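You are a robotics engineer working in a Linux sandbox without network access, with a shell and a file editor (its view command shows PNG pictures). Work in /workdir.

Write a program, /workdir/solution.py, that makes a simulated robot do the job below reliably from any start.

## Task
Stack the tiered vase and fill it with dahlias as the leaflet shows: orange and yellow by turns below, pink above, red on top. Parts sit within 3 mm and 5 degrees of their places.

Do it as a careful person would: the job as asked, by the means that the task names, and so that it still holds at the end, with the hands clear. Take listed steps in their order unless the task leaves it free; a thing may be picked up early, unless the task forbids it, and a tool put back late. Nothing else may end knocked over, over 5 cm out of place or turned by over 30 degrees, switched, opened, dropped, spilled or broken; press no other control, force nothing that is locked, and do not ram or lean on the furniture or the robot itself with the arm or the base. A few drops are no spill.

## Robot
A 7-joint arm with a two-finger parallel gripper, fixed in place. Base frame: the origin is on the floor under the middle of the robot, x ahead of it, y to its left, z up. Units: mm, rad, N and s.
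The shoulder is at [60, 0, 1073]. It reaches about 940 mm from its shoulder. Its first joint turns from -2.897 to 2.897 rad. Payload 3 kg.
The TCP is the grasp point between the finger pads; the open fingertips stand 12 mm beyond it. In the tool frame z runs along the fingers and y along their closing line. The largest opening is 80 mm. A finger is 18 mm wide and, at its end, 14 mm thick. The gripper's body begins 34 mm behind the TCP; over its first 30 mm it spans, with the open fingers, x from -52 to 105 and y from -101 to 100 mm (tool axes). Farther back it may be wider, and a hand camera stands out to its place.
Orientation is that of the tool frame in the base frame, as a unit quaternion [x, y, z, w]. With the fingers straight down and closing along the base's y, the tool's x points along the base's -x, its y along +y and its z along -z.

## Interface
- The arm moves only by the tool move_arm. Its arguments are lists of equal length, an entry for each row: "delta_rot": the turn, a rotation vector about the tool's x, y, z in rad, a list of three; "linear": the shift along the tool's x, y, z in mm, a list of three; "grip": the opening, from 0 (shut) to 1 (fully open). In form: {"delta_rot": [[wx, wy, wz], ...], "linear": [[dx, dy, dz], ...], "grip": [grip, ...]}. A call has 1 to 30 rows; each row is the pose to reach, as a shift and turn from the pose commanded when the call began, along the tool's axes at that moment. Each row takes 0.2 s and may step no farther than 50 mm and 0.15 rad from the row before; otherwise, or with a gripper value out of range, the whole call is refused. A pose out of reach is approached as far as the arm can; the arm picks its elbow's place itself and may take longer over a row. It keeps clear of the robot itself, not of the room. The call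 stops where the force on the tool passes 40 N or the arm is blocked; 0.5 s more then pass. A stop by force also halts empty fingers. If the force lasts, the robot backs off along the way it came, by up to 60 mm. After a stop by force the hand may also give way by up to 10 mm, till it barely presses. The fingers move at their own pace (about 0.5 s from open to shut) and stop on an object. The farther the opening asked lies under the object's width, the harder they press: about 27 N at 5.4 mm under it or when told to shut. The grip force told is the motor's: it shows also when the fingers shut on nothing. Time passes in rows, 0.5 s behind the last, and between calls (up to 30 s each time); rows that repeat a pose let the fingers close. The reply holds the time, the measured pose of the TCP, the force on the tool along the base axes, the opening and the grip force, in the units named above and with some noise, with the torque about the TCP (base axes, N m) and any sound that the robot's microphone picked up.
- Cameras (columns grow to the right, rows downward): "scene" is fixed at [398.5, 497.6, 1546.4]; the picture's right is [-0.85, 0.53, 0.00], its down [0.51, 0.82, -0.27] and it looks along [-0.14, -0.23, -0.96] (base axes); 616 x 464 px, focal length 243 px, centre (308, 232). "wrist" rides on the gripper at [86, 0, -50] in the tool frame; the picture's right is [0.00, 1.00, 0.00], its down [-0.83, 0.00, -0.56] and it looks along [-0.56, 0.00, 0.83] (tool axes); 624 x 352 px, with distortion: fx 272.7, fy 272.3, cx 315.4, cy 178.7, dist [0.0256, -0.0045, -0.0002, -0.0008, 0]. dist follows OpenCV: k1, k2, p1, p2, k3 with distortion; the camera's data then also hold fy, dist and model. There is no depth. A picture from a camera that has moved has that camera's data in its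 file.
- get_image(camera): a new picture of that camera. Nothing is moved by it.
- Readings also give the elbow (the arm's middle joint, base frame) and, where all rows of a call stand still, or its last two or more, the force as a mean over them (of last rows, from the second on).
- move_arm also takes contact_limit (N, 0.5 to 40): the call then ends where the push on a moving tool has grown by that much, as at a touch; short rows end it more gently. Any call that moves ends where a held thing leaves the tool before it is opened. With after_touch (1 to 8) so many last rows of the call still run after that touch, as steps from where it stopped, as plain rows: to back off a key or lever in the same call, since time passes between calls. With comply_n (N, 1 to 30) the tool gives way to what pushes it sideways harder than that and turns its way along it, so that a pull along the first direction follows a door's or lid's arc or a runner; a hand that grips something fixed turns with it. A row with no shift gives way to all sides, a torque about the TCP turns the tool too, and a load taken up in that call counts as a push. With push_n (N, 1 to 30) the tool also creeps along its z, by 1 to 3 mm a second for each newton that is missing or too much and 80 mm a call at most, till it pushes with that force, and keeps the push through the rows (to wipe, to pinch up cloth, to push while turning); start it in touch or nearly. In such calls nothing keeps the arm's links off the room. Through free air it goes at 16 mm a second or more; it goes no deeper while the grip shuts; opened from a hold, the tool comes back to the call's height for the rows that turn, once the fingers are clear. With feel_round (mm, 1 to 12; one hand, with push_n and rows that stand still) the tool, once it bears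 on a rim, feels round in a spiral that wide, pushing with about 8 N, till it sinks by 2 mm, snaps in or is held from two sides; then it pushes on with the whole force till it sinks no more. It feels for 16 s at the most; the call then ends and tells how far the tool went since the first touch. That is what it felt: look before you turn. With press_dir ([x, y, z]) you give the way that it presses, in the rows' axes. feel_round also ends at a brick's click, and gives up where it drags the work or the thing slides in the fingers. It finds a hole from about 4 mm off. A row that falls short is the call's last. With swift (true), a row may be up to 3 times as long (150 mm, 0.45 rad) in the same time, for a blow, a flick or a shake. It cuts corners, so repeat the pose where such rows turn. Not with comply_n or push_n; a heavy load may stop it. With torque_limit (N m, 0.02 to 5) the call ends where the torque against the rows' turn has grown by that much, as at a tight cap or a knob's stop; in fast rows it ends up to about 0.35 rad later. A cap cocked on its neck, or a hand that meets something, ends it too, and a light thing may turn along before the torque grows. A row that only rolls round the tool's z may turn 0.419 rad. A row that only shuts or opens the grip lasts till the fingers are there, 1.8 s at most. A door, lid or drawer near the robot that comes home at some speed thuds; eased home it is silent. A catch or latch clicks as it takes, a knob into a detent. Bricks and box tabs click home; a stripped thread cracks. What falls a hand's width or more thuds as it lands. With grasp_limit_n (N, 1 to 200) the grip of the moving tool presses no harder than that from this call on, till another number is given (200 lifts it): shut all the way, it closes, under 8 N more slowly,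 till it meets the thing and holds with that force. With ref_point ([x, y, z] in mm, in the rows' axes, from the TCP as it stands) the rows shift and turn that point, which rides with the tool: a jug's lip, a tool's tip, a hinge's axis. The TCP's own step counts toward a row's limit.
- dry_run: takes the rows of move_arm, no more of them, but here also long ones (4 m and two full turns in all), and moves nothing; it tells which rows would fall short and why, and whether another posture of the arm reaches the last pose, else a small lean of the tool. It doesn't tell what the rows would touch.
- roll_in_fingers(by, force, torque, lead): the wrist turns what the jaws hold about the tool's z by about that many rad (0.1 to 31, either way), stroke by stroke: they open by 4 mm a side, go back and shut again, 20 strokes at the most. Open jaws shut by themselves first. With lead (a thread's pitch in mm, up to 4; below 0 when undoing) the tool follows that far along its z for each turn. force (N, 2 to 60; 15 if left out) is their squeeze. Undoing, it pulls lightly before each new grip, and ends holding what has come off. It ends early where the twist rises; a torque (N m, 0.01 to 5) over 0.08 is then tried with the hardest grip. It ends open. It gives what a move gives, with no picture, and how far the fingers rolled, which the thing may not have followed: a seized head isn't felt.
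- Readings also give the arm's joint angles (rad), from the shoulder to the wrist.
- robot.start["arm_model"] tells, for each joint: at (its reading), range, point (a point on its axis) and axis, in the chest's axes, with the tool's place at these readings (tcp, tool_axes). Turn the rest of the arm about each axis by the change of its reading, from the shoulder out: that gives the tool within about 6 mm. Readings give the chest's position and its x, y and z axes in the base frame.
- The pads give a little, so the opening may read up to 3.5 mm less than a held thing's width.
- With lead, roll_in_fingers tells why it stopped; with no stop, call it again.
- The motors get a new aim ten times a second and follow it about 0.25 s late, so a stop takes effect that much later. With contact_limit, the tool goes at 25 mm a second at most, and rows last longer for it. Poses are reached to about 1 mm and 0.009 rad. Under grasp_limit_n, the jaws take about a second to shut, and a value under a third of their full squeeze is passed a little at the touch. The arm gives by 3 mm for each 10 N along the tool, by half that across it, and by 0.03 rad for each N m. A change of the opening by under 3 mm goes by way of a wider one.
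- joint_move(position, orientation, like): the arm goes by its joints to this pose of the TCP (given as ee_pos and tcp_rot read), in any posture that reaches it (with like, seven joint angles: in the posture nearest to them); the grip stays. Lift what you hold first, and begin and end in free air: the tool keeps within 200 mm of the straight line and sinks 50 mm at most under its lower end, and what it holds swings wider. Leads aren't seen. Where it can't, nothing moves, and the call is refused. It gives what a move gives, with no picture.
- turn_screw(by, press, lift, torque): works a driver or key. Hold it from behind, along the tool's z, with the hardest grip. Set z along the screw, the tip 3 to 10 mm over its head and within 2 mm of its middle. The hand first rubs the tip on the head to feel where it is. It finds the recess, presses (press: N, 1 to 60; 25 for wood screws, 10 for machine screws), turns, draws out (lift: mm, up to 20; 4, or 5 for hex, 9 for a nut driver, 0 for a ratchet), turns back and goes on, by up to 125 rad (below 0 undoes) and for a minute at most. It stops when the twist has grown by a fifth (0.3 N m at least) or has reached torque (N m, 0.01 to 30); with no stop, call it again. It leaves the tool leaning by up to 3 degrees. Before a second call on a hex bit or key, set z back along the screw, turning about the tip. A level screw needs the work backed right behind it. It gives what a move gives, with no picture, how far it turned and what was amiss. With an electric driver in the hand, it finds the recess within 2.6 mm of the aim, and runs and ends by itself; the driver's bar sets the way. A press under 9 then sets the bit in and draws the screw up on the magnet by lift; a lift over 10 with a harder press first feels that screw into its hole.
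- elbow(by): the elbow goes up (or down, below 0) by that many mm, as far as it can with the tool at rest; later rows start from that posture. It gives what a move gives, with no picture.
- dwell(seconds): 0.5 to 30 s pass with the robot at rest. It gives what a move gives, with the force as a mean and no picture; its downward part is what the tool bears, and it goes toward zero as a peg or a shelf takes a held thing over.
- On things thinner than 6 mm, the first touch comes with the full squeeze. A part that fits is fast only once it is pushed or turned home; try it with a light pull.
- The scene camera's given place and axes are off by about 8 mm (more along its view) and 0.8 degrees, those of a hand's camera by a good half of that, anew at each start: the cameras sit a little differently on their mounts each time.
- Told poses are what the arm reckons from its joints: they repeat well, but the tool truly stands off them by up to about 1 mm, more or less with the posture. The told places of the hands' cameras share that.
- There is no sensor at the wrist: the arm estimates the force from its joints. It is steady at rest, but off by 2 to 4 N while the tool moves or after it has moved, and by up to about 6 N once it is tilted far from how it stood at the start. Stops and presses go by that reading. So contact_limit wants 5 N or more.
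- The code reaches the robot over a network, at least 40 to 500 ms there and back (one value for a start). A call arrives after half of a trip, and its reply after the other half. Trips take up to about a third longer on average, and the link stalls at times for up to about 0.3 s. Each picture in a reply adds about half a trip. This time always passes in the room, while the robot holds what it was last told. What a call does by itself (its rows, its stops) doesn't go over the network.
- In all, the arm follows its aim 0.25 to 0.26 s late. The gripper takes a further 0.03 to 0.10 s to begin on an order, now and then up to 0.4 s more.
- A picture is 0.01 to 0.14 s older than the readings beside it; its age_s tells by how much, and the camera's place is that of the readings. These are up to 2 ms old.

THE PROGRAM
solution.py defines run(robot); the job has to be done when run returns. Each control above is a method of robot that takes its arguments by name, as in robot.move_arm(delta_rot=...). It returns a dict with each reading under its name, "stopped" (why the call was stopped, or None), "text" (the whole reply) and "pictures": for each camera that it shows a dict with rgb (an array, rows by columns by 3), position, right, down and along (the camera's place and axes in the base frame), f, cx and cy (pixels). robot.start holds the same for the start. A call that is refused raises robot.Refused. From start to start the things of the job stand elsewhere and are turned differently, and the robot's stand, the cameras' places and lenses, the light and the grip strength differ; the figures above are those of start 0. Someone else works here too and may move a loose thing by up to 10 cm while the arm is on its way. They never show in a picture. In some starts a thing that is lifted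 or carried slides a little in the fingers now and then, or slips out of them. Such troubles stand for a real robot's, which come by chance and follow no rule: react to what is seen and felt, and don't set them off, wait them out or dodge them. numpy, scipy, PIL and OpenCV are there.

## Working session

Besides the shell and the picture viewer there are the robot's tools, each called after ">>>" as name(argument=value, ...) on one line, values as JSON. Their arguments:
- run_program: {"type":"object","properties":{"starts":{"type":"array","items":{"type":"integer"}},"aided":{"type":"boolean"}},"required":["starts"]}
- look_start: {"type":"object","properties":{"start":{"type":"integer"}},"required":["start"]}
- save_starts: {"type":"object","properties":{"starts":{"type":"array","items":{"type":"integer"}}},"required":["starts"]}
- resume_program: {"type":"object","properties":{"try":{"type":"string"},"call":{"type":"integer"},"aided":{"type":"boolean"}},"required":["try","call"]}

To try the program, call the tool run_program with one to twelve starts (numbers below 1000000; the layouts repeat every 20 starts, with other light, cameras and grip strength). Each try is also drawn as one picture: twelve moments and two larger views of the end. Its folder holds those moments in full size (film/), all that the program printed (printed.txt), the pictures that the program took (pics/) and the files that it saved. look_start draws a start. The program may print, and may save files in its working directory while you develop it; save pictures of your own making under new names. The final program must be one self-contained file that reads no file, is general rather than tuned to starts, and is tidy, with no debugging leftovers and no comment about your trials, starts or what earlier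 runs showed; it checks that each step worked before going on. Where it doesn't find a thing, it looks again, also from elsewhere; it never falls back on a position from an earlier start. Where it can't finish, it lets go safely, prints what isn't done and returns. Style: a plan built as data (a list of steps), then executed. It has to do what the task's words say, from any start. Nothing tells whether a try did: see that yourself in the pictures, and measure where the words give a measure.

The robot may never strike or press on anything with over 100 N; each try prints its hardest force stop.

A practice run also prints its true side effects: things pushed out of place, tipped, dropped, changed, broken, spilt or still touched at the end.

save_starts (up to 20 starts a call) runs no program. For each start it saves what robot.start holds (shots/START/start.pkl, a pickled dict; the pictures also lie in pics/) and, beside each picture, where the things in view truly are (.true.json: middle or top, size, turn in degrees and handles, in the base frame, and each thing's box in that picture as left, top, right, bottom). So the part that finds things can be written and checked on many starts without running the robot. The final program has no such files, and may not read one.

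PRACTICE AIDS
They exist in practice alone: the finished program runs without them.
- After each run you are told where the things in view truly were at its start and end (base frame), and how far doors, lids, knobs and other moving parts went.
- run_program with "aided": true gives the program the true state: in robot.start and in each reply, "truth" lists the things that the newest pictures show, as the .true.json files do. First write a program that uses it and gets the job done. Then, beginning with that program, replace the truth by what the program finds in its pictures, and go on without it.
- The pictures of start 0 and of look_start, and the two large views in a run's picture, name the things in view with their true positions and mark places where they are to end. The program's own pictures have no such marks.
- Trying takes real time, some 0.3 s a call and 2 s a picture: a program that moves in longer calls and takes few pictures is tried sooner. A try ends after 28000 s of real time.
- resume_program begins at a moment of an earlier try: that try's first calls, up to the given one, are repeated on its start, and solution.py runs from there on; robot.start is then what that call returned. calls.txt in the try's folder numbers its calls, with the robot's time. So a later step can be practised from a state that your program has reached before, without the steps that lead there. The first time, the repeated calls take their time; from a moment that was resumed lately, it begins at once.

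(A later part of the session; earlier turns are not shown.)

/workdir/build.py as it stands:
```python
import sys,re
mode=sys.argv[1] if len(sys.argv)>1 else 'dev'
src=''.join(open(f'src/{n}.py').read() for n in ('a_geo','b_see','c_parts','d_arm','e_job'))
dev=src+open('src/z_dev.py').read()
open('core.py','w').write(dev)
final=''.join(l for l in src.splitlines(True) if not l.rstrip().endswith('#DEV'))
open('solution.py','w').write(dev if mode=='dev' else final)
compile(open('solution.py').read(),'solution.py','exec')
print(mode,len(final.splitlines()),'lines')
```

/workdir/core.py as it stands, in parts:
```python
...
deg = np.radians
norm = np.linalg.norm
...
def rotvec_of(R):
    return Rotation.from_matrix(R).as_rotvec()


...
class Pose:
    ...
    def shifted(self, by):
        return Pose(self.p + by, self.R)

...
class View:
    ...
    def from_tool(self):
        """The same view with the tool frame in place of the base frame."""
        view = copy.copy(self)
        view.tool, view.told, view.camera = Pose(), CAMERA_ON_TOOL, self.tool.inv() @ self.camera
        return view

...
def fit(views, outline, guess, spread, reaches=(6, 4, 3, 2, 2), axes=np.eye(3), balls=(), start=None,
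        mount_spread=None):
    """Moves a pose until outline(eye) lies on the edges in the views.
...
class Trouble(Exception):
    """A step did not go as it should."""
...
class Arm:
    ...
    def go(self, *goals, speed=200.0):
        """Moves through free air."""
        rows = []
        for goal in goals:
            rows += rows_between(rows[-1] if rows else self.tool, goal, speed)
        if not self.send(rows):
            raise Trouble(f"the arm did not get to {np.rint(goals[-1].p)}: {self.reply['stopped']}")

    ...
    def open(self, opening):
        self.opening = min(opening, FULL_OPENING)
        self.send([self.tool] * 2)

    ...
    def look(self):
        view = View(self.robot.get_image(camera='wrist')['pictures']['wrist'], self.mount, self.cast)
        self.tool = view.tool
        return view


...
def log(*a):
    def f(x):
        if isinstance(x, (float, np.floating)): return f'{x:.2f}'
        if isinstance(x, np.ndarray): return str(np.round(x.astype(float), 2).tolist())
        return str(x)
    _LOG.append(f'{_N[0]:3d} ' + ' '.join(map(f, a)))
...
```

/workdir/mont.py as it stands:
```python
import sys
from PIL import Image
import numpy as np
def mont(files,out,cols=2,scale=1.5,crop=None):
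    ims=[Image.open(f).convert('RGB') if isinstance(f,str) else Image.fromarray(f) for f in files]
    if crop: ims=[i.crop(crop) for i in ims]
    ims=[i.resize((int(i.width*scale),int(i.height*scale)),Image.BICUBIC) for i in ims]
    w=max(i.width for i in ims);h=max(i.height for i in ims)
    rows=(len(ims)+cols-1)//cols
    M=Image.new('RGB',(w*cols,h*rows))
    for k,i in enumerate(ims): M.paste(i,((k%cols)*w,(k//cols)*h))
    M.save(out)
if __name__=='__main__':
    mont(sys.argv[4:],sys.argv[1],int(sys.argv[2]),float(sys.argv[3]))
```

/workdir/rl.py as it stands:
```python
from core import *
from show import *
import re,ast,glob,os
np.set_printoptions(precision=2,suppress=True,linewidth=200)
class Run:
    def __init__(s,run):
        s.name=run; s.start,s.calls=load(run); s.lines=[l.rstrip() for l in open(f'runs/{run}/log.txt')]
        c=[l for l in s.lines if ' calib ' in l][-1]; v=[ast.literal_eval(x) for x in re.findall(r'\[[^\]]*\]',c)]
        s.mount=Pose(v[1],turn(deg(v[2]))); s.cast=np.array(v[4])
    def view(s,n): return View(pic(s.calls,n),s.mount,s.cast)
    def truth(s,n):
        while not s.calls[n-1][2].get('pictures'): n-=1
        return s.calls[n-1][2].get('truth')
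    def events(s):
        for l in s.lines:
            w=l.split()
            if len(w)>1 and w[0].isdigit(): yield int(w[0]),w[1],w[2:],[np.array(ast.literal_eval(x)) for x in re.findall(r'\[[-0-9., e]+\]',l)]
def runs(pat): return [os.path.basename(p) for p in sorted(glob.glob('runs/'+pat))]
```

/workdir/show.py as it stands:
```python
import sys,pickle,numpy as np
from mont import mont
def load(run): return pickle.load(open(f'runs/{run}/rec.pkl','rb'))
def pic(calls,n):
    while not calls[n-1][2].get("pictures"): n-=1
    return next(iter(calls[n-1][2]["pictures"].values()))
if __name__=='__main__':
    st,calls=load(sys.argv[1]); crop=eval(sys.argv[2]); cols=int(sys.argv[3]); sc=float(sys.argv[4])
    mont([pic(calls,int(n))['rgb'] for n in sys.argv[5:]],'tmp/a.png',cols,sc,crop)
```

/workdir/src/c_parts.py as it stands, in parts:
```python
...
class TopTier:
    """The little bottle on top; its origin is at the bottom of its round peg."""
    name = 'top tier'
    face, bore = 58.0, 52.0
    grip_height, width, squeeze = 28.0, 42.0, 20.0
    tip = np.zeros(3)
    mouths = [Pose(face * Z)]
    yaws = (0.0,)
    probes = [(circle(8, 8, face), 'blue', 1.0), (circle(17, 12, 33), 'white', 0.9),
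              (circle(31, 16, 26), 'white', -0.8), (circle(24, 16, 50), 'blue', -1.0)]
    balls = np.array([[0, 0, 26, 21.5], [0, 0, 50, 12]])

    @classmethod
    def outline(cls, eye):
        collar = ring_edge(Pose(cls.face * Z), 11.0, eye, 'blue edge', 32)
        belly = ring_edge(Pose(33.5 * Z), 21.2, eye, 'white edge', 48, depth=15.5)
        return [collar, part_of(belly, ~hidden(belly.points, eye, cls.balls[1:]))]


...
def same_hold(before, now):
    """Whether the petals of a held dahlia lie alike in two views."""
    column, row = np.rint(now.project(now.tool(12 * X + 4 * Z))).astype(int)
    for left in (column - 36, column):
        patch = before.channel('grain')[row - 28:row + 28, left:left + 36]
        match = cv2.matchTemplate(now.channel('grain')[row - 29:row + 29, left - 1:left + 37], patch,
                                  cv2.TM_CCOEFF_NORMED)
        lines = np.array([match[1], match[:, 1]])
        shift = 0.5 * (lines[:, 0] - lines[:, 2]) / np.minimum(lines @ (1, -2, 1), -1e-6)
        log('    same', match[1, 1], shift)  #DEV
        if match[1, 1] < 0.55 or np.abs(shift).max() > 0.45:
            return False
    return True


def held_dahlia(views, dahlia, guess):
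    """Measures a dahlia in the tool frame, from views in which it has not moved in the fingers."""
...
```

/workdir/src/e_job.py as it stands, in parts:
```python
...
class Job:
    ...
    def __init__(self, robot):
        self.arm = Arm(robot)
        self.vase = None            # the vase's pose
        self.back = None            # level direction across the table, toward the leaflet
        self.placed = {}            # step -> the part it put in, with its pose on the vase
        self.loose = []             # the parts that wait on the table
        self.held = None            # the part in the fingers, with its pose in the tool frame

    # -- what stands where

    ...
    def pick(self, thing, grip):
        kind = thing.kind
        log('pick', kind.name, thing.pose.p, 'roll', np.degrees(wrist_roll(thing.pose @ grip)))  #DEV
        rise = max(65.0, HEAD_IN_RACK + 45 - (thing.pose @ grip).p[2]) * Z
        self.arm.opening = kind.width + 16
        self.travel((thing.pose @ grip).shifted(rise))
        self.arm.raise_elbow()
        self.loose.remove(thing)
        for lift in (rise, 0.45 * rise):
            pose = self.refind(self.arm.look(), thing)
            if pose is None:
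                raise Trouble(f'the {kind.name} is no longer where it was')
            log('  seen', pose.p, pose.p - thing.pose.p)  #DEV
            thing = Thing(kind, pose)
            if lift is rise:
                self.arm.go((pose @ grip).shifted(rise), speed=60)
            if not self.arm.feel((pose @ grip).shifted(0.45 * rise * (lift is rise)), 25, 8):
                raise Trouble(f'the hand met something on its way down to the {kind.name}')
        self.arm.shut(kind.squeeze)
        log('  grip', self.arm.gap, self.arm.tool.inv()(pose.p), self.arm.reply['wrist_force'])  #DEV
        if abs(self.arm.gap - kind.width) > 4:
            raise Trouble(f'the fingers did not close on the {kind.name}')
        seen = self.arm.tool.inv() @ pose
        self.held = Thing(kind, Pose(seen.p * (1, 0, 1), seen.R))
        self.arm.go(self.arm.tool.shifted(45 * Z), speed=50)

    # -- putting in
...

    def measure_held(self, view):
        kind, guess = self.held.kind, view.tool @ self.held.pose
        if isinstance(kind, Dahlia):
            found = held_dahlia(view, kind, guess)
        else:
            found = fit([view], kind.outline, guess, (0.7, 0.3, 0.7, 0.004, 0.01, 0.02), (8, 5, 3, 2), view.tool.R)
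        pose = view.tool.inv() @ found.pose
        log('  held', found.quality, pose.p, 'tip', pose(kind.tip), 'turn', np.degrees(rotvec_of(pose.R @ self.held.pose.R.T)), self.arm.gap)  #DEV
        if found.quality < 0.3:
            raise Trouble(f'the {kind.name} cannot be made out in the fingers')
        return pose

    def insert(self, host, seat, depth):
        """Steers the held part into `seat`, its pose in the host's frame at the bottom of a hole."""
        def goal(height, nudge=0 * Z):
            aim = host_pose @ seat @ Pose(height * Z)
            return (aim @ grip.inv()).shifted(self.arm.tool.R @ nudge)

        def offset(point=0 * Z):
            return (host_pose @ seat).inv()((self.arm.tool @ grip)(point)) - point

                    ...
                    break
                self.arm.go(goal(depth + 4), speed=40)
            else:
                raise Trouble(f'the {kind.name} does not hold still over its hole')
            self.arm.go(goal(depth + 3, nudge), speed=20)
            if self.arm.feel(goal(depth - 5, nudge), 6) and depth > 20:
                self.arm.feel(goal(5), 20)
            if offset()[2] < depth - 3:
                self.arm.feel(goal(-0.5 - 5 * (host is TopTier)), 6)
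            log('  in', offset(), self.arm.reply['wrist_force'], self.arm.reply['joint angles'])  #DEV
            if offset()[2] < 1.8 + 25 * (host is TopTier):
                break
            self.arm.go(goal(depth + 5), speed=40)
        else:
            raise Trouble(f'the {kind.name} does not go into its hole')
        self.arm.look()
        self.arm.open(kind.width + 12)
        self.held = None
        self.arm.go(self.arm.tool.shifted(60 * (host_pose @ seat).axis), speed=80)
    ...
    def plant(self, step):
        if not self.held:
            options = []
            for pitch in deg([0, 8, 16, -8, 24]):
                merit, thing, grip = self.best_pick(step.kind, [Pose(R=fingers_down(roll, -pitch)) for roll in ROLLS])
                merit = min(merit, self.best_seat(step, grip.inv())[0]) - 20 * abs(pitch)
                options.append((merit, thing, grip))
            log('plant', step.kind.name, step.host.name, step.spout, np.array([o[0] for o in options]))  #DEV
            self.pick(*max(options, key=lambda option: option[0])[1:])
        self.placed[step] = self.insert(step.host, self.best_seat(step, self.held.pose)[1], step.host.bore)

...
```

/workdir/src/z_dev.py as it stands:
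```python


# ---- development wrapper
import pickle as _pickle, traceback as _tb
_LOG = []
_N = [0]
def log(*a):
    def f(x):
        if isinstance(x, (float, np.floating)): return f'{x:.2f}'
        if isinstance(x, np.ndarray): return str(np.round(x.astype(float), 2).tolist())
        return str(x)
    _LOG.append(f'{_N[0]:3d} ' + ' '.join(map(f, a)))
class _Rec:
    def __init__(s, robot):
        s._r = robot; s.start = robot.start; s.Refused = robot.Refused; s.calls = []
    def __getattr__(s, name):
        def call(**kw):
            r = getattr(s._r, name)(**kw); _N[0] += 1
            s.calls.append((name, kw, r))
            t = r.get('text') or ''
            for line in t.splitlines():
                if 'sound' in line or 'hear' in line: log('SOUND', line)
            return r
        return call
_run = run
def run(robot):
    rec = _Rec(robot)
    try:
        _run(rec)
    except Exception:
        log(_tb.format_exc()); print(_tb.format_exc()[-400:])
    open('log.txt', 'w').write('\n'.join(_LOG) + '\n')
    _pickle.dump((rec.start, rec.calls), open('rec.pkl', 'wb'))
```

```bash
cd /workdir; ls runs/009_start3 runs/009_start3/film; nproc; free -g; python - <<'E'
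from show import *
st,calls=load('009_start3')
print(st.keys())
for n,k,r in calls[30:33]:
    print(n,{a:(b if a not in('delta_rot','linear','grip') else len(b)) for a,b in k.items()}); print(r['text'][:700]); print(list(r.keys()))
print(calls[-1][2].get('truth'))
E
```

```text
runs/009_start3:
calls.txt
film
film.png
log.txt
pics
printed.txt
rec.pkl
solution.py

runs/009_start3/film:
00_0s.png
01_19s.png
02_48s.png
03_74s.png
04_98s.png
05_124s.png
06_160s.png
07_198s.png
08_245s.png
09_310s.png
10_386s.png
11_473s.png
2
               total        used        free      shared  buff/cache   available
Mem:               3           0           3           0           0           3
Swap:              0           0           0
dict_keys(['stopped', 'text', 'clock', 'ee_pos', 'tcp_rot', 'wrist_force', 'moment', 'finger_gap', 'grasp_force', 'joint angles', 'elbow', 'chest position', 'chest axes', 'truth', 'pictures', 'arm_model'])
get_image {'camera': 'wrist'}
taken
['stopped', 'text', 'taken', 'truth', 'pictures']
move_arm {'delta_rot': 2, 'linear': 2, 'grip': 2}
clock: 51.7
ee_pos: [604.5, 227.6, 873.1]
tcp_rot: [-0.371, 0.929, -0.001, -0.003]
wrist_force: [0.5, 0.2, 0.8]
mean force: [0.56, 0.39, 1.08]
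moment: [-0.12, 0.05, 0.09]
finger_gap: 47.8
grasp_force: 0.0
joint angles: [0.248, 0.41, 0.15, 2.065, -0.098, 0.679, -0.297]
elbow: [252.0, 60.9, 1329.8]
joints allow a turn about the tool's z of: [3.142, -3.84]
chest position: [-0.1, 0.0, 1072.9]
chest axes: [[1.0, 0.0, 0.0], [0.0, 1.0, 0.0], [0.0, 0.0, 1.0]]
['stopped', 'text', 'clock', 'ee_pos', 'tcp_rot', 'wrist_force', 'mean force', 'moment', 'finger_gap', 'grasp_force', 'joint angles', 'elbow', "joints allow a turn about the tool's z of", 'chest position', 'chest axes', 'truth', 'pictures']
move_arm {'delta_rot': 5, 'linear': 5, 'grip': 5}
clock: 53.3
ee_pos: [604.9, 226.8, 933.2]
tcp_rot: [-0.371, 0.929, -0.001, -0.003]
wrist_force: [0.9, -0.1, -1.0]
moment: [0.03, 0.0, -0.04]
finger_gap: 47.8
grasp_force: 0.0
joint angles: [0.236, 0.302, 0.164, 2.047, -0.07, 0.803, -0.316]
elbow: [224.0, 52.9, 1349.8]
joints allow a turn about the tool's z of: [2.443, -3.84]
chest position: [-0.1, 0.0, 1072.9]
chest axes: [[1.0, 0.0, 0.0], [0.0, 1.0, 0.0], [0.0, 0.0, 1.0]]
['stopped', 'text', 'clock', 'ee_pos', 'tcp_rot', 'wrist_force', 'moment', 'finger_gap', 'grasp_force', 'joint angles', 'elbow', "joints allow a turn about the tool's z of", 'chest position', 'chest axes', 'truth', 'pictures']
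[{'name': 'tiered vase', 'centre': [605.0, 227.0, 793.0], 'size': [179.0, 170.0, 66.0], 'yaw': -46.0, 'tilt': 0, 'foot_top_z': [760.0, 826.0]}, {'name': 'spouted tier', 'centre': [605.0, 227.0, 842.0], 'size': [77.0, 77.0, 84.0], 'yaw': -136.0, 'tilt': 0, 'foot_top_z': [800.0, 884.0]}, {'name': 'top tier', 'centre': [605.0, 227.0, 903.0], 'size': [42.0, 40.0, 58.0], 'yaw': 49.0, 'tilt': 0, 'foot_top_z': [874.0, 931.0]}, {'name': 'orange dahlia', 'centre': [520.0, 206.0, 835.0], 'size': [41.0, 41.0, 118.0], 'yaw': -122.0, 'tilt': 21, 'foot_top_z': [769.0, 900.0]}, {'name': 'yellow dahlia', 'centre': [690.0, 248.0, 835.0], 'size': [41.0, 41.0, 118.0], 'yaw': -87.0, 'tilt': 21, 'foot_top_z': [771.0, 898.0]}, {'name': 'orange dahlia', 'centre': [665.0, 164.0, 835.0], 'size': [41.0, 41.0, 118.0], 'yaw': -36.0, 'tilt': 21, 'foot_top_z': [771.0, 898.0]}, {'name': 'yellow dahlia', 'centre': [580.0, 143.0, 835.0], 'size': [41.0, 41.0, 118.0], 'yaw': 28.0, 'tilt': 21, 'foot_top_z': [769.0, 900.0]}, {'name': 'orange dahlia', 'centre': [629.0, 311.0, 835.0], 'size': [41.0, 41.0, 118.0], 'yaw': -12.0, 'tilt': 21, 'foot_top_z': [772.0, 898.0]}, {'name': 'yellow dahlia', 'centre': [544.0, 290.0, 835.0], 'size': [41.0, 41.0, 118.0], 'yaw': -80.0, 'tilt': 21, 'foot_top_z': [769.0, 900.0]}, {'name': 'pink dahlia', 'centre': [605.0, 277.0, 881.0], 'size': [41.0, 41.0, 118.0], 'yaw': -103.0, 'tilt': 19, 'foot_top_z': [818.0, 945.0]}, {'name': 'pink dahlia', 'centre': [554.0, 228.0, 881.0], 'size': [41.0, 41.0, 118.0], 'yaw': -141.0, 'tilt': 19, 'foot_top_z': [816.0, 946.0]}, {'name': 'pink dahlia', 'centre': [604.0, 177.0, 881.0], 'size': [41.0, 41.0, 118.0], 'yaw': -120.0, 'tilt': 19, 'foot_top_z': [817.0, 946.0]}, {'name': 'pink dahlia', 'centre': [655.0, 227.0, 881.0], 'size': [41.0, 41.0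, 118.0], 'yaw': -69.0, 'tilt': 19, 'foot_top_z': [817.0, 946.0]}, {'name': 'red dahlia', 'centre': [606.0, 230.0, 948.0], 'size': [41.0, 41.0, 118.0], 'yaw': -42.0, 'tilt': 4, 'foot_top_z': [888.0, 1009.0]}, {'name': 'leaflet', 'centre': [760.0, 375.0, 893.0], 'size': [420.0, 193.0, 265.0], 'yaw': -44.0, 'tilt': 0, 'foot_top_z': [760.0, 1025.0]}, {'name': 'short dahlia rack', 'centre': [754.0, -37.0, 781.0], 'size': [270.0, 170.0, 42.0], 'yaw': -45.0, 'tilt': 0, 'foot_top_z': [760.0, 802.0]}]
```

```bash
cd /workdir; python - <<'E'
import re
p='src/e_job.py'; s=open(p).read()
old=s[s.index("    def measure_held(self, view):"):s.index("    def insert(self")]
new='''    def measure_held(self, view):
        kind = self.held.kind
        if isinstance(kind, Dahlia):
            unmoved = self.hold_views and same_hold(self.hold_views[-1], view)
            self.hold_views = self.hold_views[-3:] + [view] if unmoved else [view]
            found = held_dahlia(self.hold_views, kind, self.held.pose)
        else:
            found = fit([view.from_tool()], kind.outline, self.held.pose, (0.7, 0.3, 0.7, 0.004, 0.01, 0.02), (8, 5, 3, 2))
        pose = found.pose
        log('  held', found.quality, pose.p, 'tip', pose(kind.tip), 'turn', np.degrees(rotvec_of(pose.R @ self.held.pose.R.T)), self.arm.gap, len(self.hold_views))  #DEV
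        if found.quality < 0.3:
            raise Trouble(f'the {kind.name} cannot be made out in the fingers')
        return pose

'''
s=s.replace(old,new)
s=s.replace("""        self.held = None            # the part in the fingers, with its pose in the tool frame
""","""        self.held = None            # the part in the fingers, with its pose in the tool frame
        self.hold_views = []        # the views since it last moved in the fingers
""")
s=s.replace("""        self.arm.go(self.arm.tool.shifted(45 * Z), speed=50)
""","""        self.hold_views = []
        self.arm.go(self.arm.tool.shifted(45 * Z), speed=50)
        self.measure_held(self.arm.look())
""")
s=s.replace("goal(-0.5 - 5 * (host is TopTier))","goal(-0.5)").replace("< 1.8 + 25 * (host is TopTier)","< 2.0")
s=s.replace("deg([0, 8, 16, -8, 24])","deg([0, 8, -8, 16, -16, 24])")
open(p,'w').write(s)
p='src/c_parts.py'; s=open(p).read()
s=s.replace("face, bore = 58.0, 52.0","face, bore = 58.0, 41.0").replace("< 0.55 or","< 0.45 or")
open(p,'w').write(s)
E
python build.py dev
```

```text
dev 989 lines
```

>>> run_program(starts=[6,7,8,9,10,11], aided=true)

```text
start 6: the program ran to its end; ended at 485 s after 303 calls; force stops 0; side effects: dahlia is still touched; picture: runs/010_start6/film.png
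truly, at the start (base frame, mm): tiered vase middle [277.0, 548.0, 793.0], turned -11.0 degrees; spouted tier middle [62.0, 509.0, 811.0], turned 5.0 degrees; top tier middle [456.0, 480.0, 798.0], turned -1.0 degrees; orange dahlia middle [531.0, 541.0, 829.0], turned -1.0 degrees; yellow dahlia middle [-136.0, 465.0, 829.0], turned 5.0 degrees; orange dahlia middle [-77.0, 560.0, 829.0], turned 5.0 degrees; yellow dahlia middle [598.0, 453.0, 829.0], turned -1.0 degrees; orange dahlia middle [664.0, 453.0, 829.0], turned -1.0 degrees; yellow dahlia middle [-143.0, 555.0, 829.0], turned 5.0 degrees; pink dahlia middle [-11.0, 565.0, 829.0], turned 5.0 degrees; pink dahlia middle [-68.0, 474.0, 829.0], turned 5.0 degrees; pink dahlia middle [664.0, 539.0, 829.0], turned -1.0 degrees; pink dahlia middle [530.0, 451.0, 829.0], turned -1.0 degrees; red dahlia middle [600.0, 544.0, 829.0], turned -1.0 degrees; short dahlia rack middle [557.0, 498.0, 781.0], turned -1.0 degrees
truly, at the end (base frame, mm): tiered vase middle [277.0, 548.0, 793.0], turned -11.0 degrees; spouted tier middle [277.0, 547.0, 842.0], turned -101.0 degrees; top tier middle [277.0, 547.0, 903.0], turned 89.0 degrees; orange dahlia middle [531.0, 541.0, 829.0], turned -1.0 degrees; yellow dahlia middle [333.0, 614.0, 835.0], turned -46.0 degrees; orange dahlia middle [362.0, 532.0, 835.0], turned 5.0 degrees; yellow dahlia middle [598.0, 453.0, 829.0], turned -1.0 degrees; orange dahlia middle [244.0, 642.0, 881.0], turned -56.0 degrees; yellow dahlia middle [-143.0, 555.0, 829.0], turned 5.0 degrees; pink dahlia middle [664.0, 539.0, 829.0], turned -1.0 degrees; pink dahlia middle [530.0, 451.0, 829.0], turned -1.0 degrees; red dahlia middle [600.0, 544.0, 829.0], turned -1.0 degrees; leaflet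 middle [276.0, 783.0, 893.0], turned 0.0 degrees; dinner candle middle [15.0, 780.0, 771.0], turned -87.0 degrees; long dahlia rack middle [-24.0, 522.0, 781.0], turned 5.0 degrees; short dahlia rack middle [557.0, 498.0, 781.0], turned -1.0 degrees
the orange dahlia does not go into its hole
the orange dahlia does not go into its hole
the orange dahlia does not go into its hole

start 7: the program ran to its end; ended at 474 s after 293 calls; force stops 0; side effects: none; picture: runs/010_start7/film.png
truly, at the start (base frame, mm): tiered vase middle [286.0, 562.0, 793.0], turned 14.0 degrees; spouted tier middle [75.0, 469.0, 811.0], turned -7.0 degrees; top tier middle [460.0, 487.0, 798.0], turned 0.0 degrees; orange dahlia middle [534.0, 549.0, 829.0], turned 0.0 degrees; yellow dahlia middle [-127.0, 465.0, 829.0], turned -7.0 degrees; orange dahlia middle [-51.0, 547.0, 829.0], turned -7.0 degrees; yellow dahlia middle [602.0, 462.0, 829.0], turned 0.0 degrees; orange dahlia middle [668.0, 463.0, 829.0], turned 0.0 degrees; yellow dahlia middle [-117.0, 554.0, 829.0], turned -7.0 degrees; pink dahlia middle [15.0, 539.0, 829.0], turned -7.0 degrees; pink dahlia middle [-59.0, 460.0, 829.0], turned -7.0 degrees; pink dahlia middle [667.0, 549.0, 829.0], turned 0.0 degrees; pink dahlia middle [534.0, 459.0, 829.0], turned 0.0 degrees; red dahlia middle [602.0, 553.0, 829.0], turned 0.0 degrees
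truly, at the end (base frame, mm): tiered vase middle [286.0, 562.0, 793.0], turned 14.0 degrees; spouted tier middle [286.0, 562.0, 842.0], turned -76.0 degrees; top tier middle [286.0, 562.0, 903.0], turned 96.0 degrees; orange dahlia middle [225.0, 625.0, 835.0], turned -67.0 degrees; yellow dahlia middle [201.0, 540.0, 835.0], turned -123.0 degrees; orange dahlia middle [370.0, 583.0, 835.0], turned 57.0 degrees; yellow dahlia middle [310.0, 646.0, 835.0], turned 167.0 degrees; pink dahlia middle [242.0, 588.0, 881.0], turned -47.0 degrees; pink dahlia middle [260.0, 519.0, 881.0], turned -78.0 degrees; pink dahlia middle [329.0, 537.0, 881.0], turned 116.0 degrees; pink dahlia middle [311.0, 605.0, 881.0], turned -11.0 degrees; red dahlia middle [285.0, 563.0, 948.0], turned 24.0 degrees; leaflet middle [271.0, 798.0, 893.0], turned -2.0 degrees; long dahlia rack middle [-7.0, 499.0, 781.0], turned -7.0 degrees

start 8: the program ran to its end; ended at 444 s after 295 calls; force stops 0; side effects: none; picture: runs/010_start8/film.png
truly, at the start (base frame, mm): tiered vase middle [243.0, 568.0, 793.0], turned -1.0 degrees; spouted tier middle [52.0, 503.0, 811.0], turned -2.0 degrees; top tier middle [453.0, 474.0, 798.0], turned -2.0 degrees; orange dahlia middle [529.0, 534.0, 829.0], turned -2.0 degrees; yellow dahlia middle [-150.0, 482.0, 829.0], turned -2.0 degrees; orange dahlia middle [-81.0, 570.0, 829.0], turned -2.0 degrees; yellow dahlia middle [595.0, 445.0, 829.0], turned -2.0 degrees; orange dahlia middle [661.0, 444.0, 829.0], turned -2.0 degrees; yellow dahlia middle [-147.0, 572.0, 829.0], turned -2.0 degrees; pink dahlia middle [-14.0, 567.0, 829.0], turned -2.0 degrees; pink dahlia middle [-82.0, 483.0, 829.0], turned -2.0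 degrees; pink dahlia middle [661.0, 530.0, 829.0], turned -2.0 degrees; pink dahlia middle [527.0, 444.0, 829.0], turned -2.0 degrees; red dahlia middle [598.0, 536.0, 829.0], turned -2.0 degrees; long dahlia rack middle [-32.0, 526.0, 781.0], turned -2.0 degrees; spray bottle middle [-310.0, 730.0, 895.0], turned -70.0 degrees
truly, at the end (base frame, mm): tiered vase middle [243.0, 568.0, 793.0], turned -1.0 degrees; spouted tier middle [243.0, 567.0, 842.0], turned -91.0 degrees; top tier middle [243.0, 567.0, 903.0], turned 97.0 degrees; orange dahlia middle [198.0, 493.0, 835.0], turned -74.0 degrees; yellow dahlia middle [288.0, 642.0, 835.0], turned -43.0 degrees; orange dahlia middle [330.0, 565.0, 835.0], turned 31.0 degrees; yellow dahlia middle [285.0, 491.0, 835.0], turned 75.0 degrees; orange dahlia middle [201.0, 644.0, 835.0], turned -65.0 degrees; yellow dahlia middle [156.0, 570.0, 835.0], turned -37.0 degrees; pink dahlia middle [208.0, 604.0, 881.0], turned -5.0 degrees; pink dahlia middle [279.0, 602.0, 881.0], turned -29.0 degrees; pink dahlia middle [207.0, 532.0, 881.0], turned 11.0 degrees; pink dahlia middle [278.0, 531.0, 881.0], turned 25.0 degrees; red dahlia middle [241.0, 569.0, 949.0], turned 7.0 degrees; leaflet middle [269.0, 787.0, 893.0], turned -4.0 degrees; long dahlia rack middle [-32.0, 526.0, 781.0], turned -2.0 degrees

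start 9: the program ran to its end; ended at 79 s after 42 calls; force stops 0; side effects: none; picture: runs/010_start9/film.png
truly, at the start (base frame, mm): tiered vase middle [272.0, 534.0, 793.0], turned -11.0 degrees; spouted tier middle [78.0, 484.0, 811.0], turned 1.0 degrees; top tier middle [478.0, 466.0, 798.0], turned 4.0 degrees; orange dahlia middle [547.0, 533.0, 829.0], turned 4.0 degrees; yellow dahlia middle [-122.0, 453.0, 829.0], turned 1.0 degrees; orange dahlia middle [-58.0, 544.0, 829.0], turned 1.0 degrees; yellow dahlia middle [622.0, 452.0, 829.0], turned 4.0 degrees; orange dahlia middle [688.0, 458.0, 829.0], turned 4.0 degrees; yellow dahlia middle [-124.0, 543.0, 829.0], turned 1.0 degrees; pink dahlia middle [8.0, 545.0, 829.0], turned 1.0 degrees; pink dahlia middle [-55.0, 457.0, 829.0], turned 1.0 degrees; pink dahlia middle [679.0, 543.0, 829.0], turned 4.0 degrees; pink dahlia middle [554.0, 444.0, 829.0], turned 4.0 degrees; red dahlia middle [615.0, 542.0, 829.0], turned 4.0 degrees; short dahlia rack middle [576.0, 493.0, 781.0], turned 4.0 degrees
truly, at the end (base frame, mm): tiered vase middle [272.0, 534.0, 793.0], turned -11.0 degrees; spouted tier middle [78.0, 484.0, 811.0], turned 1.0 degrees; top tier middle [478.0, 466.0, 798.0], turned 4.0 degrees; orange dahlia middle [547.0, 533.0, 829.0], turned 4.0 degrees; yellow dahlia middle [-122.0, 453.0, 829.0], turned 1.0 degrees; orange dahlia middle [-58.0, 544.0, 829.0], turned 1.0 degrees; yellow dahlia middle [622.0, 452.0, 829.0], turned 4.0 degrees; orange dahlia middle [688.0, 458.0, 829.0], turned 4.0 degrees; yellow dahlia middle [-124.0, 543.0, 829.0], turned 1.0 degrees; pink dahlia middle [8.0, 545.0, 829.0], turned 1.0 degrees; pink dahlia middle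 [-55.0, 457.0, 829.0], turned 1.0 degrees; pink dahlia middle [679.0, 543.0, 829.0], turned 4.0 degrees; pink dahlia middle [554.0, 444.0, 829.0], turned 4.0 degrees; red dahlia middle [615.0, 542.0, 829.0], turned 4.0 degrees; short dahlia rack middle [576.0, 493.0, 781.0], turned 4.0 degrees
the arm did not get to [ 686.  464. 1032.]: None
the arm did not get to [ 686.  464. 1032.]: None
the arm did not get to [ 686.  464. 1032.]: None

start 10: the program ran to its end; ended at 492 s after 298 calls; force stops 0; side effects: none; picture: runs/010_start10/film.png
truly, at the start (base frame, mm): tiered vase middle [285.0, 531.0, 793.0], turned 9.0 degrees; spouted tier middle [66.0, 478.0, 811.0], turned -4.0 degrees; top tier middle [472.0, 471.0, 798.0], turned 3.0 degrees; orange dahlia middle [542.0, 537.0, 829.0], turned 3.0 degrees; yellow dahlia middle [-136.0, 464.0, 829.0], turned -4.0 degrees; orange dahlia middle [-65.0, 549.0, 829.0], turned -4.0 degrees; yellow dahlia middle [615.0, 454.0, 829.0], turned 3.0 degrees; orange dahlia middle [681.0, 459.0, 829.0], turned 3.0 degrees; yellow dahlia middle [-131.0, 553.0, 829.0], turned -4.0 degrees; pink dahlia middle [2.0, 545.0, 829.0], turned -4.0 degrees; pink dahlia middle [-68.0, 463.0, 829.0], turned -4.0 degrees; pink dahlia middle [674.0, 545.0, 829.0], turned 3.0 degrees; pink dahlia middle [547.0, 447.0, 829.0], turned 3.0 degrees; red dahlia middle [610.0, 545.0, 829.0], turned 3.0 degrees; long dahlia rack middle [-18.0, 504.0, 781.0], turned -4.0 degrees; leaflet middle [276.0, 770.0, 893.0], turned -2.0 degrees
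truly, at the end (base frame, mm): tiered vase middle [285.0, 531.0, 793.0], turned 9.0 degrees; spouted tier middle [285.0, 531.0, 842.0], turned -82.0 degrees; top tier middle [285.0, 531.0, 903.0], turned 92.0 degrees; orange dahlia middle [230.0, 599.0, 835.0], turned -82.0 degrees; yellow dahlia middle [317.0, 612.0, 835.0], turned -43.0 degrees; orange dahlia middle [371.0, 543.0, 835.0], turned 67.0 degrees; orange dahlia middle [253.0, 449.0, 835.0], turned -109.0 degrees; yellow dahlia middle [199.0, 518.0, 835.0], turned -143.0 degrees; pink dahlia middle [245.0, 561.0, 881.0], turned -51.0 degrees; pink dahlia middle [255.0, 490.0, 881.0], turned -79.0 degrees; pink dahlia middle [326.0, 501.0, 881.0], turned -67.0 degrees; pink dahlia middle [315.0, 571.0, 881.0], turned -16.0 degrees; red dahlia middle [285.0, 528.0, 948.0], turned 21.0 degrees; leaflet middle [276.0, 770.0, 893.0], turned -2.0 degrees; short dahlia rack middle [570.0, 496.0, 781.0], turned 3.0 degrees; long dahlia rack middle [-18.0, 504.0, 781.0], turned -4.0 degrees

start 11: the program ran to its end; ended at 546 s after 333 calls; force stops 0; side effects: none; picture: runs/010_start11/film.png
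truly, at the start (base frame, mm): tiered vase middle [593.0, 224.0, 793.0], turned -54.0 degrees; spouted tier middle [388.0, 326.0, 811.0], turned -35.0 degrees; top tier middle [671.0, -3.0, 798.0], turned -46.0 degrees; orange dahlia middle [767.0, -13.0, 829.0], turned -46.0 degrees; yellow dahlia middle [207.0, 417.0, 829.0], turned -35.0 degrees; orange dahlia middle [313.0, 453.0, 829.0], turned -35.0 degrees; yellow dahlia middle [752.0, -123.0, 829.0], turned -46.0 degrees; orange dahlia middle [798.0, -170.0, 829.0], turned -46.0 degrees; yellow dahlia middle [258.0, 491.0, 829.0], turned -35.0 degrees; pink dahlia middle [367.0, 416.0, 829.0], turned -35.0 degrees; pink dahlia middle [265.0, 381.0, 829.0], turned -35.0 degrees; pink dahlia middle [859.0, -109.0, 829.0], turned -46.0 degrees; pink dahlia middle [702.0, -75.0, 829.0], turned -46.0 degrees; red dahlia middle [818.0, -60.0, 829.0], turned -46.0 degrees; long dahlia rack middle [330.0, 390.0, 781.0], turned -35.0 degrees; leaflet middle [763.0, 377.0, 893.0], turned -46.0 degrees
truly, at the end (base frame, mm): tiered vase middle [593.0, 224.0, 793.0], turned -54.0 degrees; spouted tier middle [593.0, 223.0, 842.0], turned -144.0 degrees; top tier middle [594.0, 223.0, 903.0], turned 50.0 degrees; orange dahlia middle [507.0, 214.0, 835.0], turned -130.0 degrees; yellow dahlia middle [680.0, 233.0, 835.0], turned -97.0 degrees; orange dahlia middle [645.0, 153.0, 835.0], turned -25.0 degrees; yellow dahlia middle [558.0, 144.0, 835.0], turned 20.0 degrees; orange dahlia middle [629.0, 304.0, 835.0], turned -3.0 degrees; yellow dahlia middle [542.0, 294.0, 835.0], turned -82.0 degrees; pink dahlia middle [544.0, 232.0, 881.0], turned -121.0 degrees; pink dahlia middle [602.0, 273.0, 881.0],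 turned -2.0 degrees; pink dahlia middle [585.0, 174.0, 881.0], turned -129.0 degrees; pink dahlia middle [643.0, 215.0, 881.0], turned -74.0 degrees; red dahlia middle [595.0, 225.0, 949.0], turned -41.0 degrees; leaflet middle [763.0, 377.0, 893.0], turned -46.0 degrees; long dahlia rack middle [330.0, 390.0, 781.0], turned -35.0 degrees
```

```bash
cd /workdir; grep -n "TROUBLE\|STOP\|SHORT\|SOUND" runs/010*/log.txt | cut -c1-230 | head -50; sed -n '/plant orange dahlia vase 2/,+75p' runs/010_start6/log.txt | grep -v "head\|same\|^ *[0-9]*        " | cut -c1-170
```

```text
runs/010_start10/log.txt:156:140 STOP stopped in row 6: the force on the tool changed by as much as was asked; the commanded pose now lies on the row's line, as far along as the tool got [189.5, 516.5, 874.5] [-0.2, -1.1, 1.1] 38.
runs/010_start10/log.txt:178:163 STOP stopped in row 6: the force on the tool changed by as much as was asked; the commanded pose now lies on the row's line, as far along as the tool got [249.3, 440.8, 873.5] [0.4, -0.9, 0.7] 39.7
runs/010_start10/log.txt:269:250 STOP stopped in row 6: the force on the tool changed by as much as was asked; the commanded pose now lies on the row's line, as far along as the tool got [252.3, 485.9, 920.8] [0.3, -0.6, 1.8] 40.0
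runs/010_start11/log.txt:344:315 STOP stopped in row 6: the force on the tool changed by as much as was asked; the commanded pose now lies on the row's line, as far along as the tool got [593.2, 223.1, 988.3] [-0.1, -0.3, 0.3] 40.
runs/010_start11/log.txt:364:329 STOP stopped in row 6: the force on the tool changed by as much as was asked; the commanded pose now lies on the row's line, as far along as the tool got [593.1, 222.8, 988.2] [0.8, 0.9, 1.7] 40.00
runs/010_start6/log.txt:56: 30 STOP stopped in row 8: the force on the tool changed by as much as was asked; the commanded pose now lies on the row's line, as far along as the tool got [276.6, 549.3, 883.5] [1.8, 2.2, -0.5] 36.00
runs/010_start6/log.txt:61: 35 STOP stopped in row 8: the force on the tool changed by as much as was asked; the commanded pose now lies on the row's line, as far along as the tool got [276.8, 548.3, 874.5] [1.0, 1.3, -1.3] 36.00
runs/010_start6/log.txt:154:136 STOP stopped in row 7: the force on the tool changed by as much as was asked; the commanded pose now lies on the row's line, as far along as the tool got [244.5, 640.3, 873.4] [0.6, 2.4, 2.4] 39.40
runs/010_start6/log.txt:202:172 STOP stopped in row 5: the force on the tool changed by as much as was asked; the commanded pose now lies on the row's line, as far along as the tool got [240.7, 655.7, 916.8] [2.2, 1.0, 0.8] 39.40
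runs/010_start6/log.txt:204:173 TROUBLE the orange dahlia does not go into its hole
runs/010_start6/log.txt:225:194 STOP stopped in row 6: the force on the tool changed by as much as was asked; the commanded pose now lies on the row's line, as far along as the tool got [245.1, 640.1, 873.4] [2.6, 1.9, 2.4] 39.40
runs/010_start6/log.txt:235:202 STOP stopped in row 6: the force on the tool changed by as much as was asked; the commanded pose now lies on the row's line, as far along as the tool got [245.1, 640.2, 873.5] [2.0, 2.4, 1.0] 39.40
runs/010_start6/log.txt:245:210 STOP stopped in row 7: the force on the tool changed by as much as was asked; the commanded pose now lies on the row's line, as far along as the tool got [245.5, 640.1, 873.6] [1.0, 1.6, 1.0] 39.40
runs/010_start6/log.txt:287:240 STOP stopped in row 5: the force on the tool changed by as much as was asked; the commanded pose now lies on the row's line, as far along as the tool got [240.6, 655.7, 916.5] [1.8, 1.7, 0.8] 39.10
runs/010_start6/log.txt:289:241 TROUBLE the orange dahlia does not go into its hole
runs/010_start6/log.txt:299:254 STOP stopped in row 6: the force on the tool changed by as much as was asked; the commanded pose now lies on the row's line, as far along as the tool got [244.8, 639.7, 873.6] [1.8, 3.2, 1.0] 39.10
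runs/010_start6/log.txt:324:274 STOP stopped in row 5: the force on the tool changed by as much as was asked; the commanded pose now lies on the row's line, as far along as the tool got [240.4, 654.9, 916.7] [2.7, 0.9, -0.1] 39.10
runs/010_start6/log.txt:341:288 STOP stopped in row 6: the force on the tool changed by as much as was asked; the commanded pose now lies on the row's line, as far along as the tool got [245.0, 640.0, 873.5] [0.3, 2.0, 2.4] 38.90
runs/010_start6/log.txt:363:302 STOP stopped in row 6: the force on the tool changed by as much as was asked; the commanded pose now lies on the row's line, as far along as the tool got [241.4, 655.3, 916.5] [0.3, 1.8, 1.7] 38.90
runs/010_start6/log.txt:365:303 TROUBLE the orange dahlia does not go into its hole
runs/010_start7/log.txt:174:160 STOP stopped in row 6: the force on the tool changed by as much as was asked; the commanded pose now lies on the row's line, as far along as the tool got [258.9, 470.4, 873.3] [1.7, -0.7, -0.1] 39.3
runs/010_start8/log.txt:290:270 STOP stopped in row 6: the force on the tool changed by as much as was asked; the commanded pose now lies on the row's line, as far along as the tool got [202.5, 528.2, 921.2] [0.8, -0.8, 1.1] 40.00
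runs/010_start9/log.txt:42: 20 SHORT [666.4, 466.2, 1030.7] [685.93, 464.19, 1031.89] [0.698, 1.089, 0.084, 0.452, -0.307, 1.719, -1.114]
runs/010_start9/log.txt:43: 20 TROUBLE the arm did not get to [ 686.  464. 1032.]: None
runs/010_start9/log.txt:73: 31 SHORT [668.9, 462.1, 1030.1] [686.14, 464.15, 1031.82] [0.695, 1.086, 0.075, 0.461, -0.298, 1.717, -1.117]
runs/010_start9/log.txt:74: 31 TROUBLE the arm did not get to [ 686.  464. 1032.]: None
runs/010_start9/log.txt:104: 42 SHORT [665.7, 466.7, 1030.4] [686.18, 464.33, 1031.82] [0.721, 1.091, 0.01, 0.449, -0.248, 1.719, -1.124]
runs/010_start9/log.txt:105: 42 TROUBLE the arm did not get to [ 686.  464. 1032.]: None
104 plant orange dahlia vase 2 [13.94, 10.37, 10.3, -17.66, 7.73, -12.44]
104 pick orange dahlia [665.13, 453.52, 870.12] roll 58.15
106   seen [666.36, 453.54, 868.94] [1.23, 0.02, -1.18]
109   seen [666.75, 453.37, 868.85] [0.4, -0.17, -0.09]
111   grip 39.70 [1.5, -0.16, 0.35] [1.2, 1.0, 0.7]
113   held 0.95 [1.32, 0.09, -2.61] tip [-0.98, 4.78, 95.25] turn [-2.82, -1.56, 0.0] 39.70 1
116   held 0.98 [1.26, -0.0, -2.8] tip [-0.66, 4.62, 95.07] turn [-2.78, -1.34, -0.0] 39.70 1
116   vase 0.94 [-0.07, 0.3, -0.34] 0.00
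116   miss [-3.4, -2.95, 18.22]
118   held 0.98 [1.16, -0.04, -2.7] tip [-0.7, 4.64, 95.17] turn [-2.81, -1.3, -0.0] 39.70 2
118   vase 0.95 [-0.17, 0.05, -0.23] -0.04
118   miss [0.06, 0.87, 3.94]
122   in [0.57, 0.0, 2.0] [0.7, 2.9, 3.9] [1.126, 0.768, 0.29, 1.435, -0.422, 1.276, 0.155]
124   held 0.98 [1.34, -0.13, -2.84] tip [-0.12, 4.73, 95.03] turn [-2.92, -1.07, -0.0] 39.70 1
124   vase 0.90 [0.23, 0.07, -0.12] -0.02
124   miss [1.73, -1.45, 2.55]
126   held 0.96 [1.34, -0.08, -2.87] tip [-0.86, 4.57, 94.99] turn [-2.8, -1.5, 0.0] 39.70 1
126   vase 0.94 [0.21, -0.08, -0.06] 0.06
126   miss [-1.03, 0.23, 3.92]
130   in [-0.04, -0.4, 2.54] [1.5, 2.8, 3.2] [1.124, 0.771, 0.291, 1.431, -0.419, 1.279, 0.155]
132   held 0.97 [1.26, -0.12, -2.77] tip [-0.82, 4.61, 95.09] turn [-2.84, -1.43, -0.0] 39.40 2
132   vase 0.90 [0.1, 0.01, -0.0] -0.03
132   miss [0.94, -0.78, 1.14]
136 STOP stopped in row 7: the force on the tool changed by as much as was asked; the commanded pose now lies on the row's line, as far along as the tool got [244.5, 640.
136   in [-0.82, -0.43, 2.39] [0.6, 2.4, 2.4] [1.127, 0.773, 0.29, 1.429, -0.422, 1.279, 0.155]
138   held 0.98 [1.32, -0.14, -2.87] tip [-0.94, 4.65, 94.99] turn [-2.88, -1.54, -0.0] 39.40 1
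138   vase 0.93 [-0.22, -0.01, -0.11] 0.00
138   miss [2.0, -0.36, 4.16]
140   held 0.98 [1.24, -0.08, -2.81] tip [-1.32, 4.55, 95.05] turn [-2.78, -1.72, -0.0] 39.40 2
140   vase 0.93 [0.14, -0.01, 0.16] 0.01
140   miss [-0.74, -0.03, 3.26]
144   in [-0.06, -0.85, 2.45] [0.3, 2.8, 5.1] [1.127, 0.775, 0.29, 1.424, -0.422, 1.288, 0.154]
146   held 0.97 [1.15, -0.13, -2.69] tip [-1.09, 4.75, 95.16] turn [-2.93, -1.52, 0.0] 39.40 3
146   vase 0.93 [-0.09, -0.04, -0.09] 0.00
146   miss [2.18, -0.99, 1.22]
148   held 0.97 [1.1, -0.11, -2.63] tip [-1.34, 4.79, 95.21] turn [-2.94, -1.64, -0.0] 39.40 4
148   vase 0.94 [-0.21, 0.08, 0.04] -0.03
148   miss [-0.71, 0.83, 3.81]
152   in [0.15, -0.33, 2.18] [1.2, 3.4, 4.7] [1.127, 0.771, 0.29, 1.429, -0.422, 1.283, 0.155]
154   held 0.95 [1.11, -0.11, -2.63] tip [-1.41, 4.81, 95.21] turn [-2.96, -1.69, -0.0] 39.40 4
154   vase 0.91 [0.27, -0.06, -0.06] 0.00
154   miss [1.73, -0.52, 1.37]
156   held 0.96 [1.11, -0.12, -2.62] tip [-0.9, 4.88, 95.23] turn [-3.01, -1.39, 0.0] 39.40 4
156   vase 0.93 [0.05, 0.25, 0.1] 0.03
156   miss [-0.08, -0.06, 4.13]
160   in [-0.12, -0.39, 2.13] [0.3, 2.1, 4.5] [1.124, 0.768, 0.291, 1.438, -0.422, 1.271, 0.155]
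162   held 0.98 [1.33, -0.14, -2.83] tip [0.11, 4.75, 95.04] turn [-2.94, -0.93, -0.0] 39.40 1
162   vase 0.93 [-0.12, -0.23, -0.09] -0.00
162   miss [1.69, -0.91, 1.52]
164   held 0.96 [1.25, -0.15, -2.76] tip [-0.2, 4.72, 95.11] turn [-2.92, -1.06, -0.0] 39.40 2
164   vase 0.92 [0.23, -0.03, 0.08] -0.02
```

```bash
cd /workdir; cat > t12.py <<'E'
from rl import *
for run in runs(sys.argv[1]):
    st,calls=load(run); seen={}
    out=[]
    for i,(n,k,r) in enumerate([('s',{},st)]+calls):
        for t in r.get('truth') or []:
            if 'dahlia' in t['name'] and 'rack' not in t['name']: 
                if abs(t['centre'][2]-829)>1.5: continue
            if t['name'] in('spouted tier','top tier') and t['centre'][2]>812: continue
            L=seen.setdefault(t['name'],[])
            c=np.array(t['centre'])
            if not any(norm(c[:2]-p[:2])<4 for p in L):
                L.append(c)
                lim={'orange dahlia':3,'yellow dahlia':3,'pink dahlia':4}.get(t['name'],1)
                if len(L)>lim: out.append((i,t['name'],c.tolist()))
    print(run,out[:8])
E
python t12.py '0[01][09]_*'; grep -h " held " runs/010*/log.txt | awk '{print $3}' | sort -n | head -5; python - <<'E'
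from rl import *
for run in runs('010*'):
    r=Run(run); L=[]
    for n,what,w,a in r.events():
        if what=='pick':
            if len(L)>1: print(np.ptp(L,axis=0).max().round(1),end=' ')
            L=[]
        if what=='held': L.append(a[1])
    print()
E
```

```text
009_start0 []
009_start1 []
009_start2 []
009_start3 []
009_start4 []
009_start5 []
010_start10 []
010_start11 []
010_start6 []
010_start7 []
010_start8 []
010_start9 []
0.33
0.41
0.41
0.42
0.53
0.1 0.9 0.2 1.1 0.6 2.5 0.4 0.7 0.4 0.5 0.2 2.1 
0.1 1.0 0.1 0.5 0.8 0.4 0.2 0.4 0.4 0.4 0.4 1.8 
0.8 0.9 0.1 0.7 
0.5 1.2 0.2 1.2 0.9 0.1 0.1 0.3 0.2 0.6 0.2 0.1 
0.1 1.2 0.1 1.6 0.8 0.6 0.3 0.9 0.4 0.1 0.4 0.3 Traceback (most recent call last):
  File "<stdin>", line 4, in <module>
  File "/workdir/rl.py", line 17, in events
    if len(w)>1 and w[0].isdigit(): yield int(w[0]),w[1],w[2:],[np.array(ast.literal_eval(x)) for x in re.findall(r'\[[-0-9., e]+\]',l)]
                                                                         ~~~~~~~~~~~~~~~~^^^
    node_or_string = parse(node_or_string.lstrip(" \t"), mode='eval')
    return compile(source, filename, mode, flags,
                   _feature_version=feature_version, optimize=optimize)
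  File "<unknown>", line 1
    [ 686.  464. 1032.]
      ^^^^^^^^^^
SyntaxError: invalid syntax. Perhaps you forgot a comma?
```

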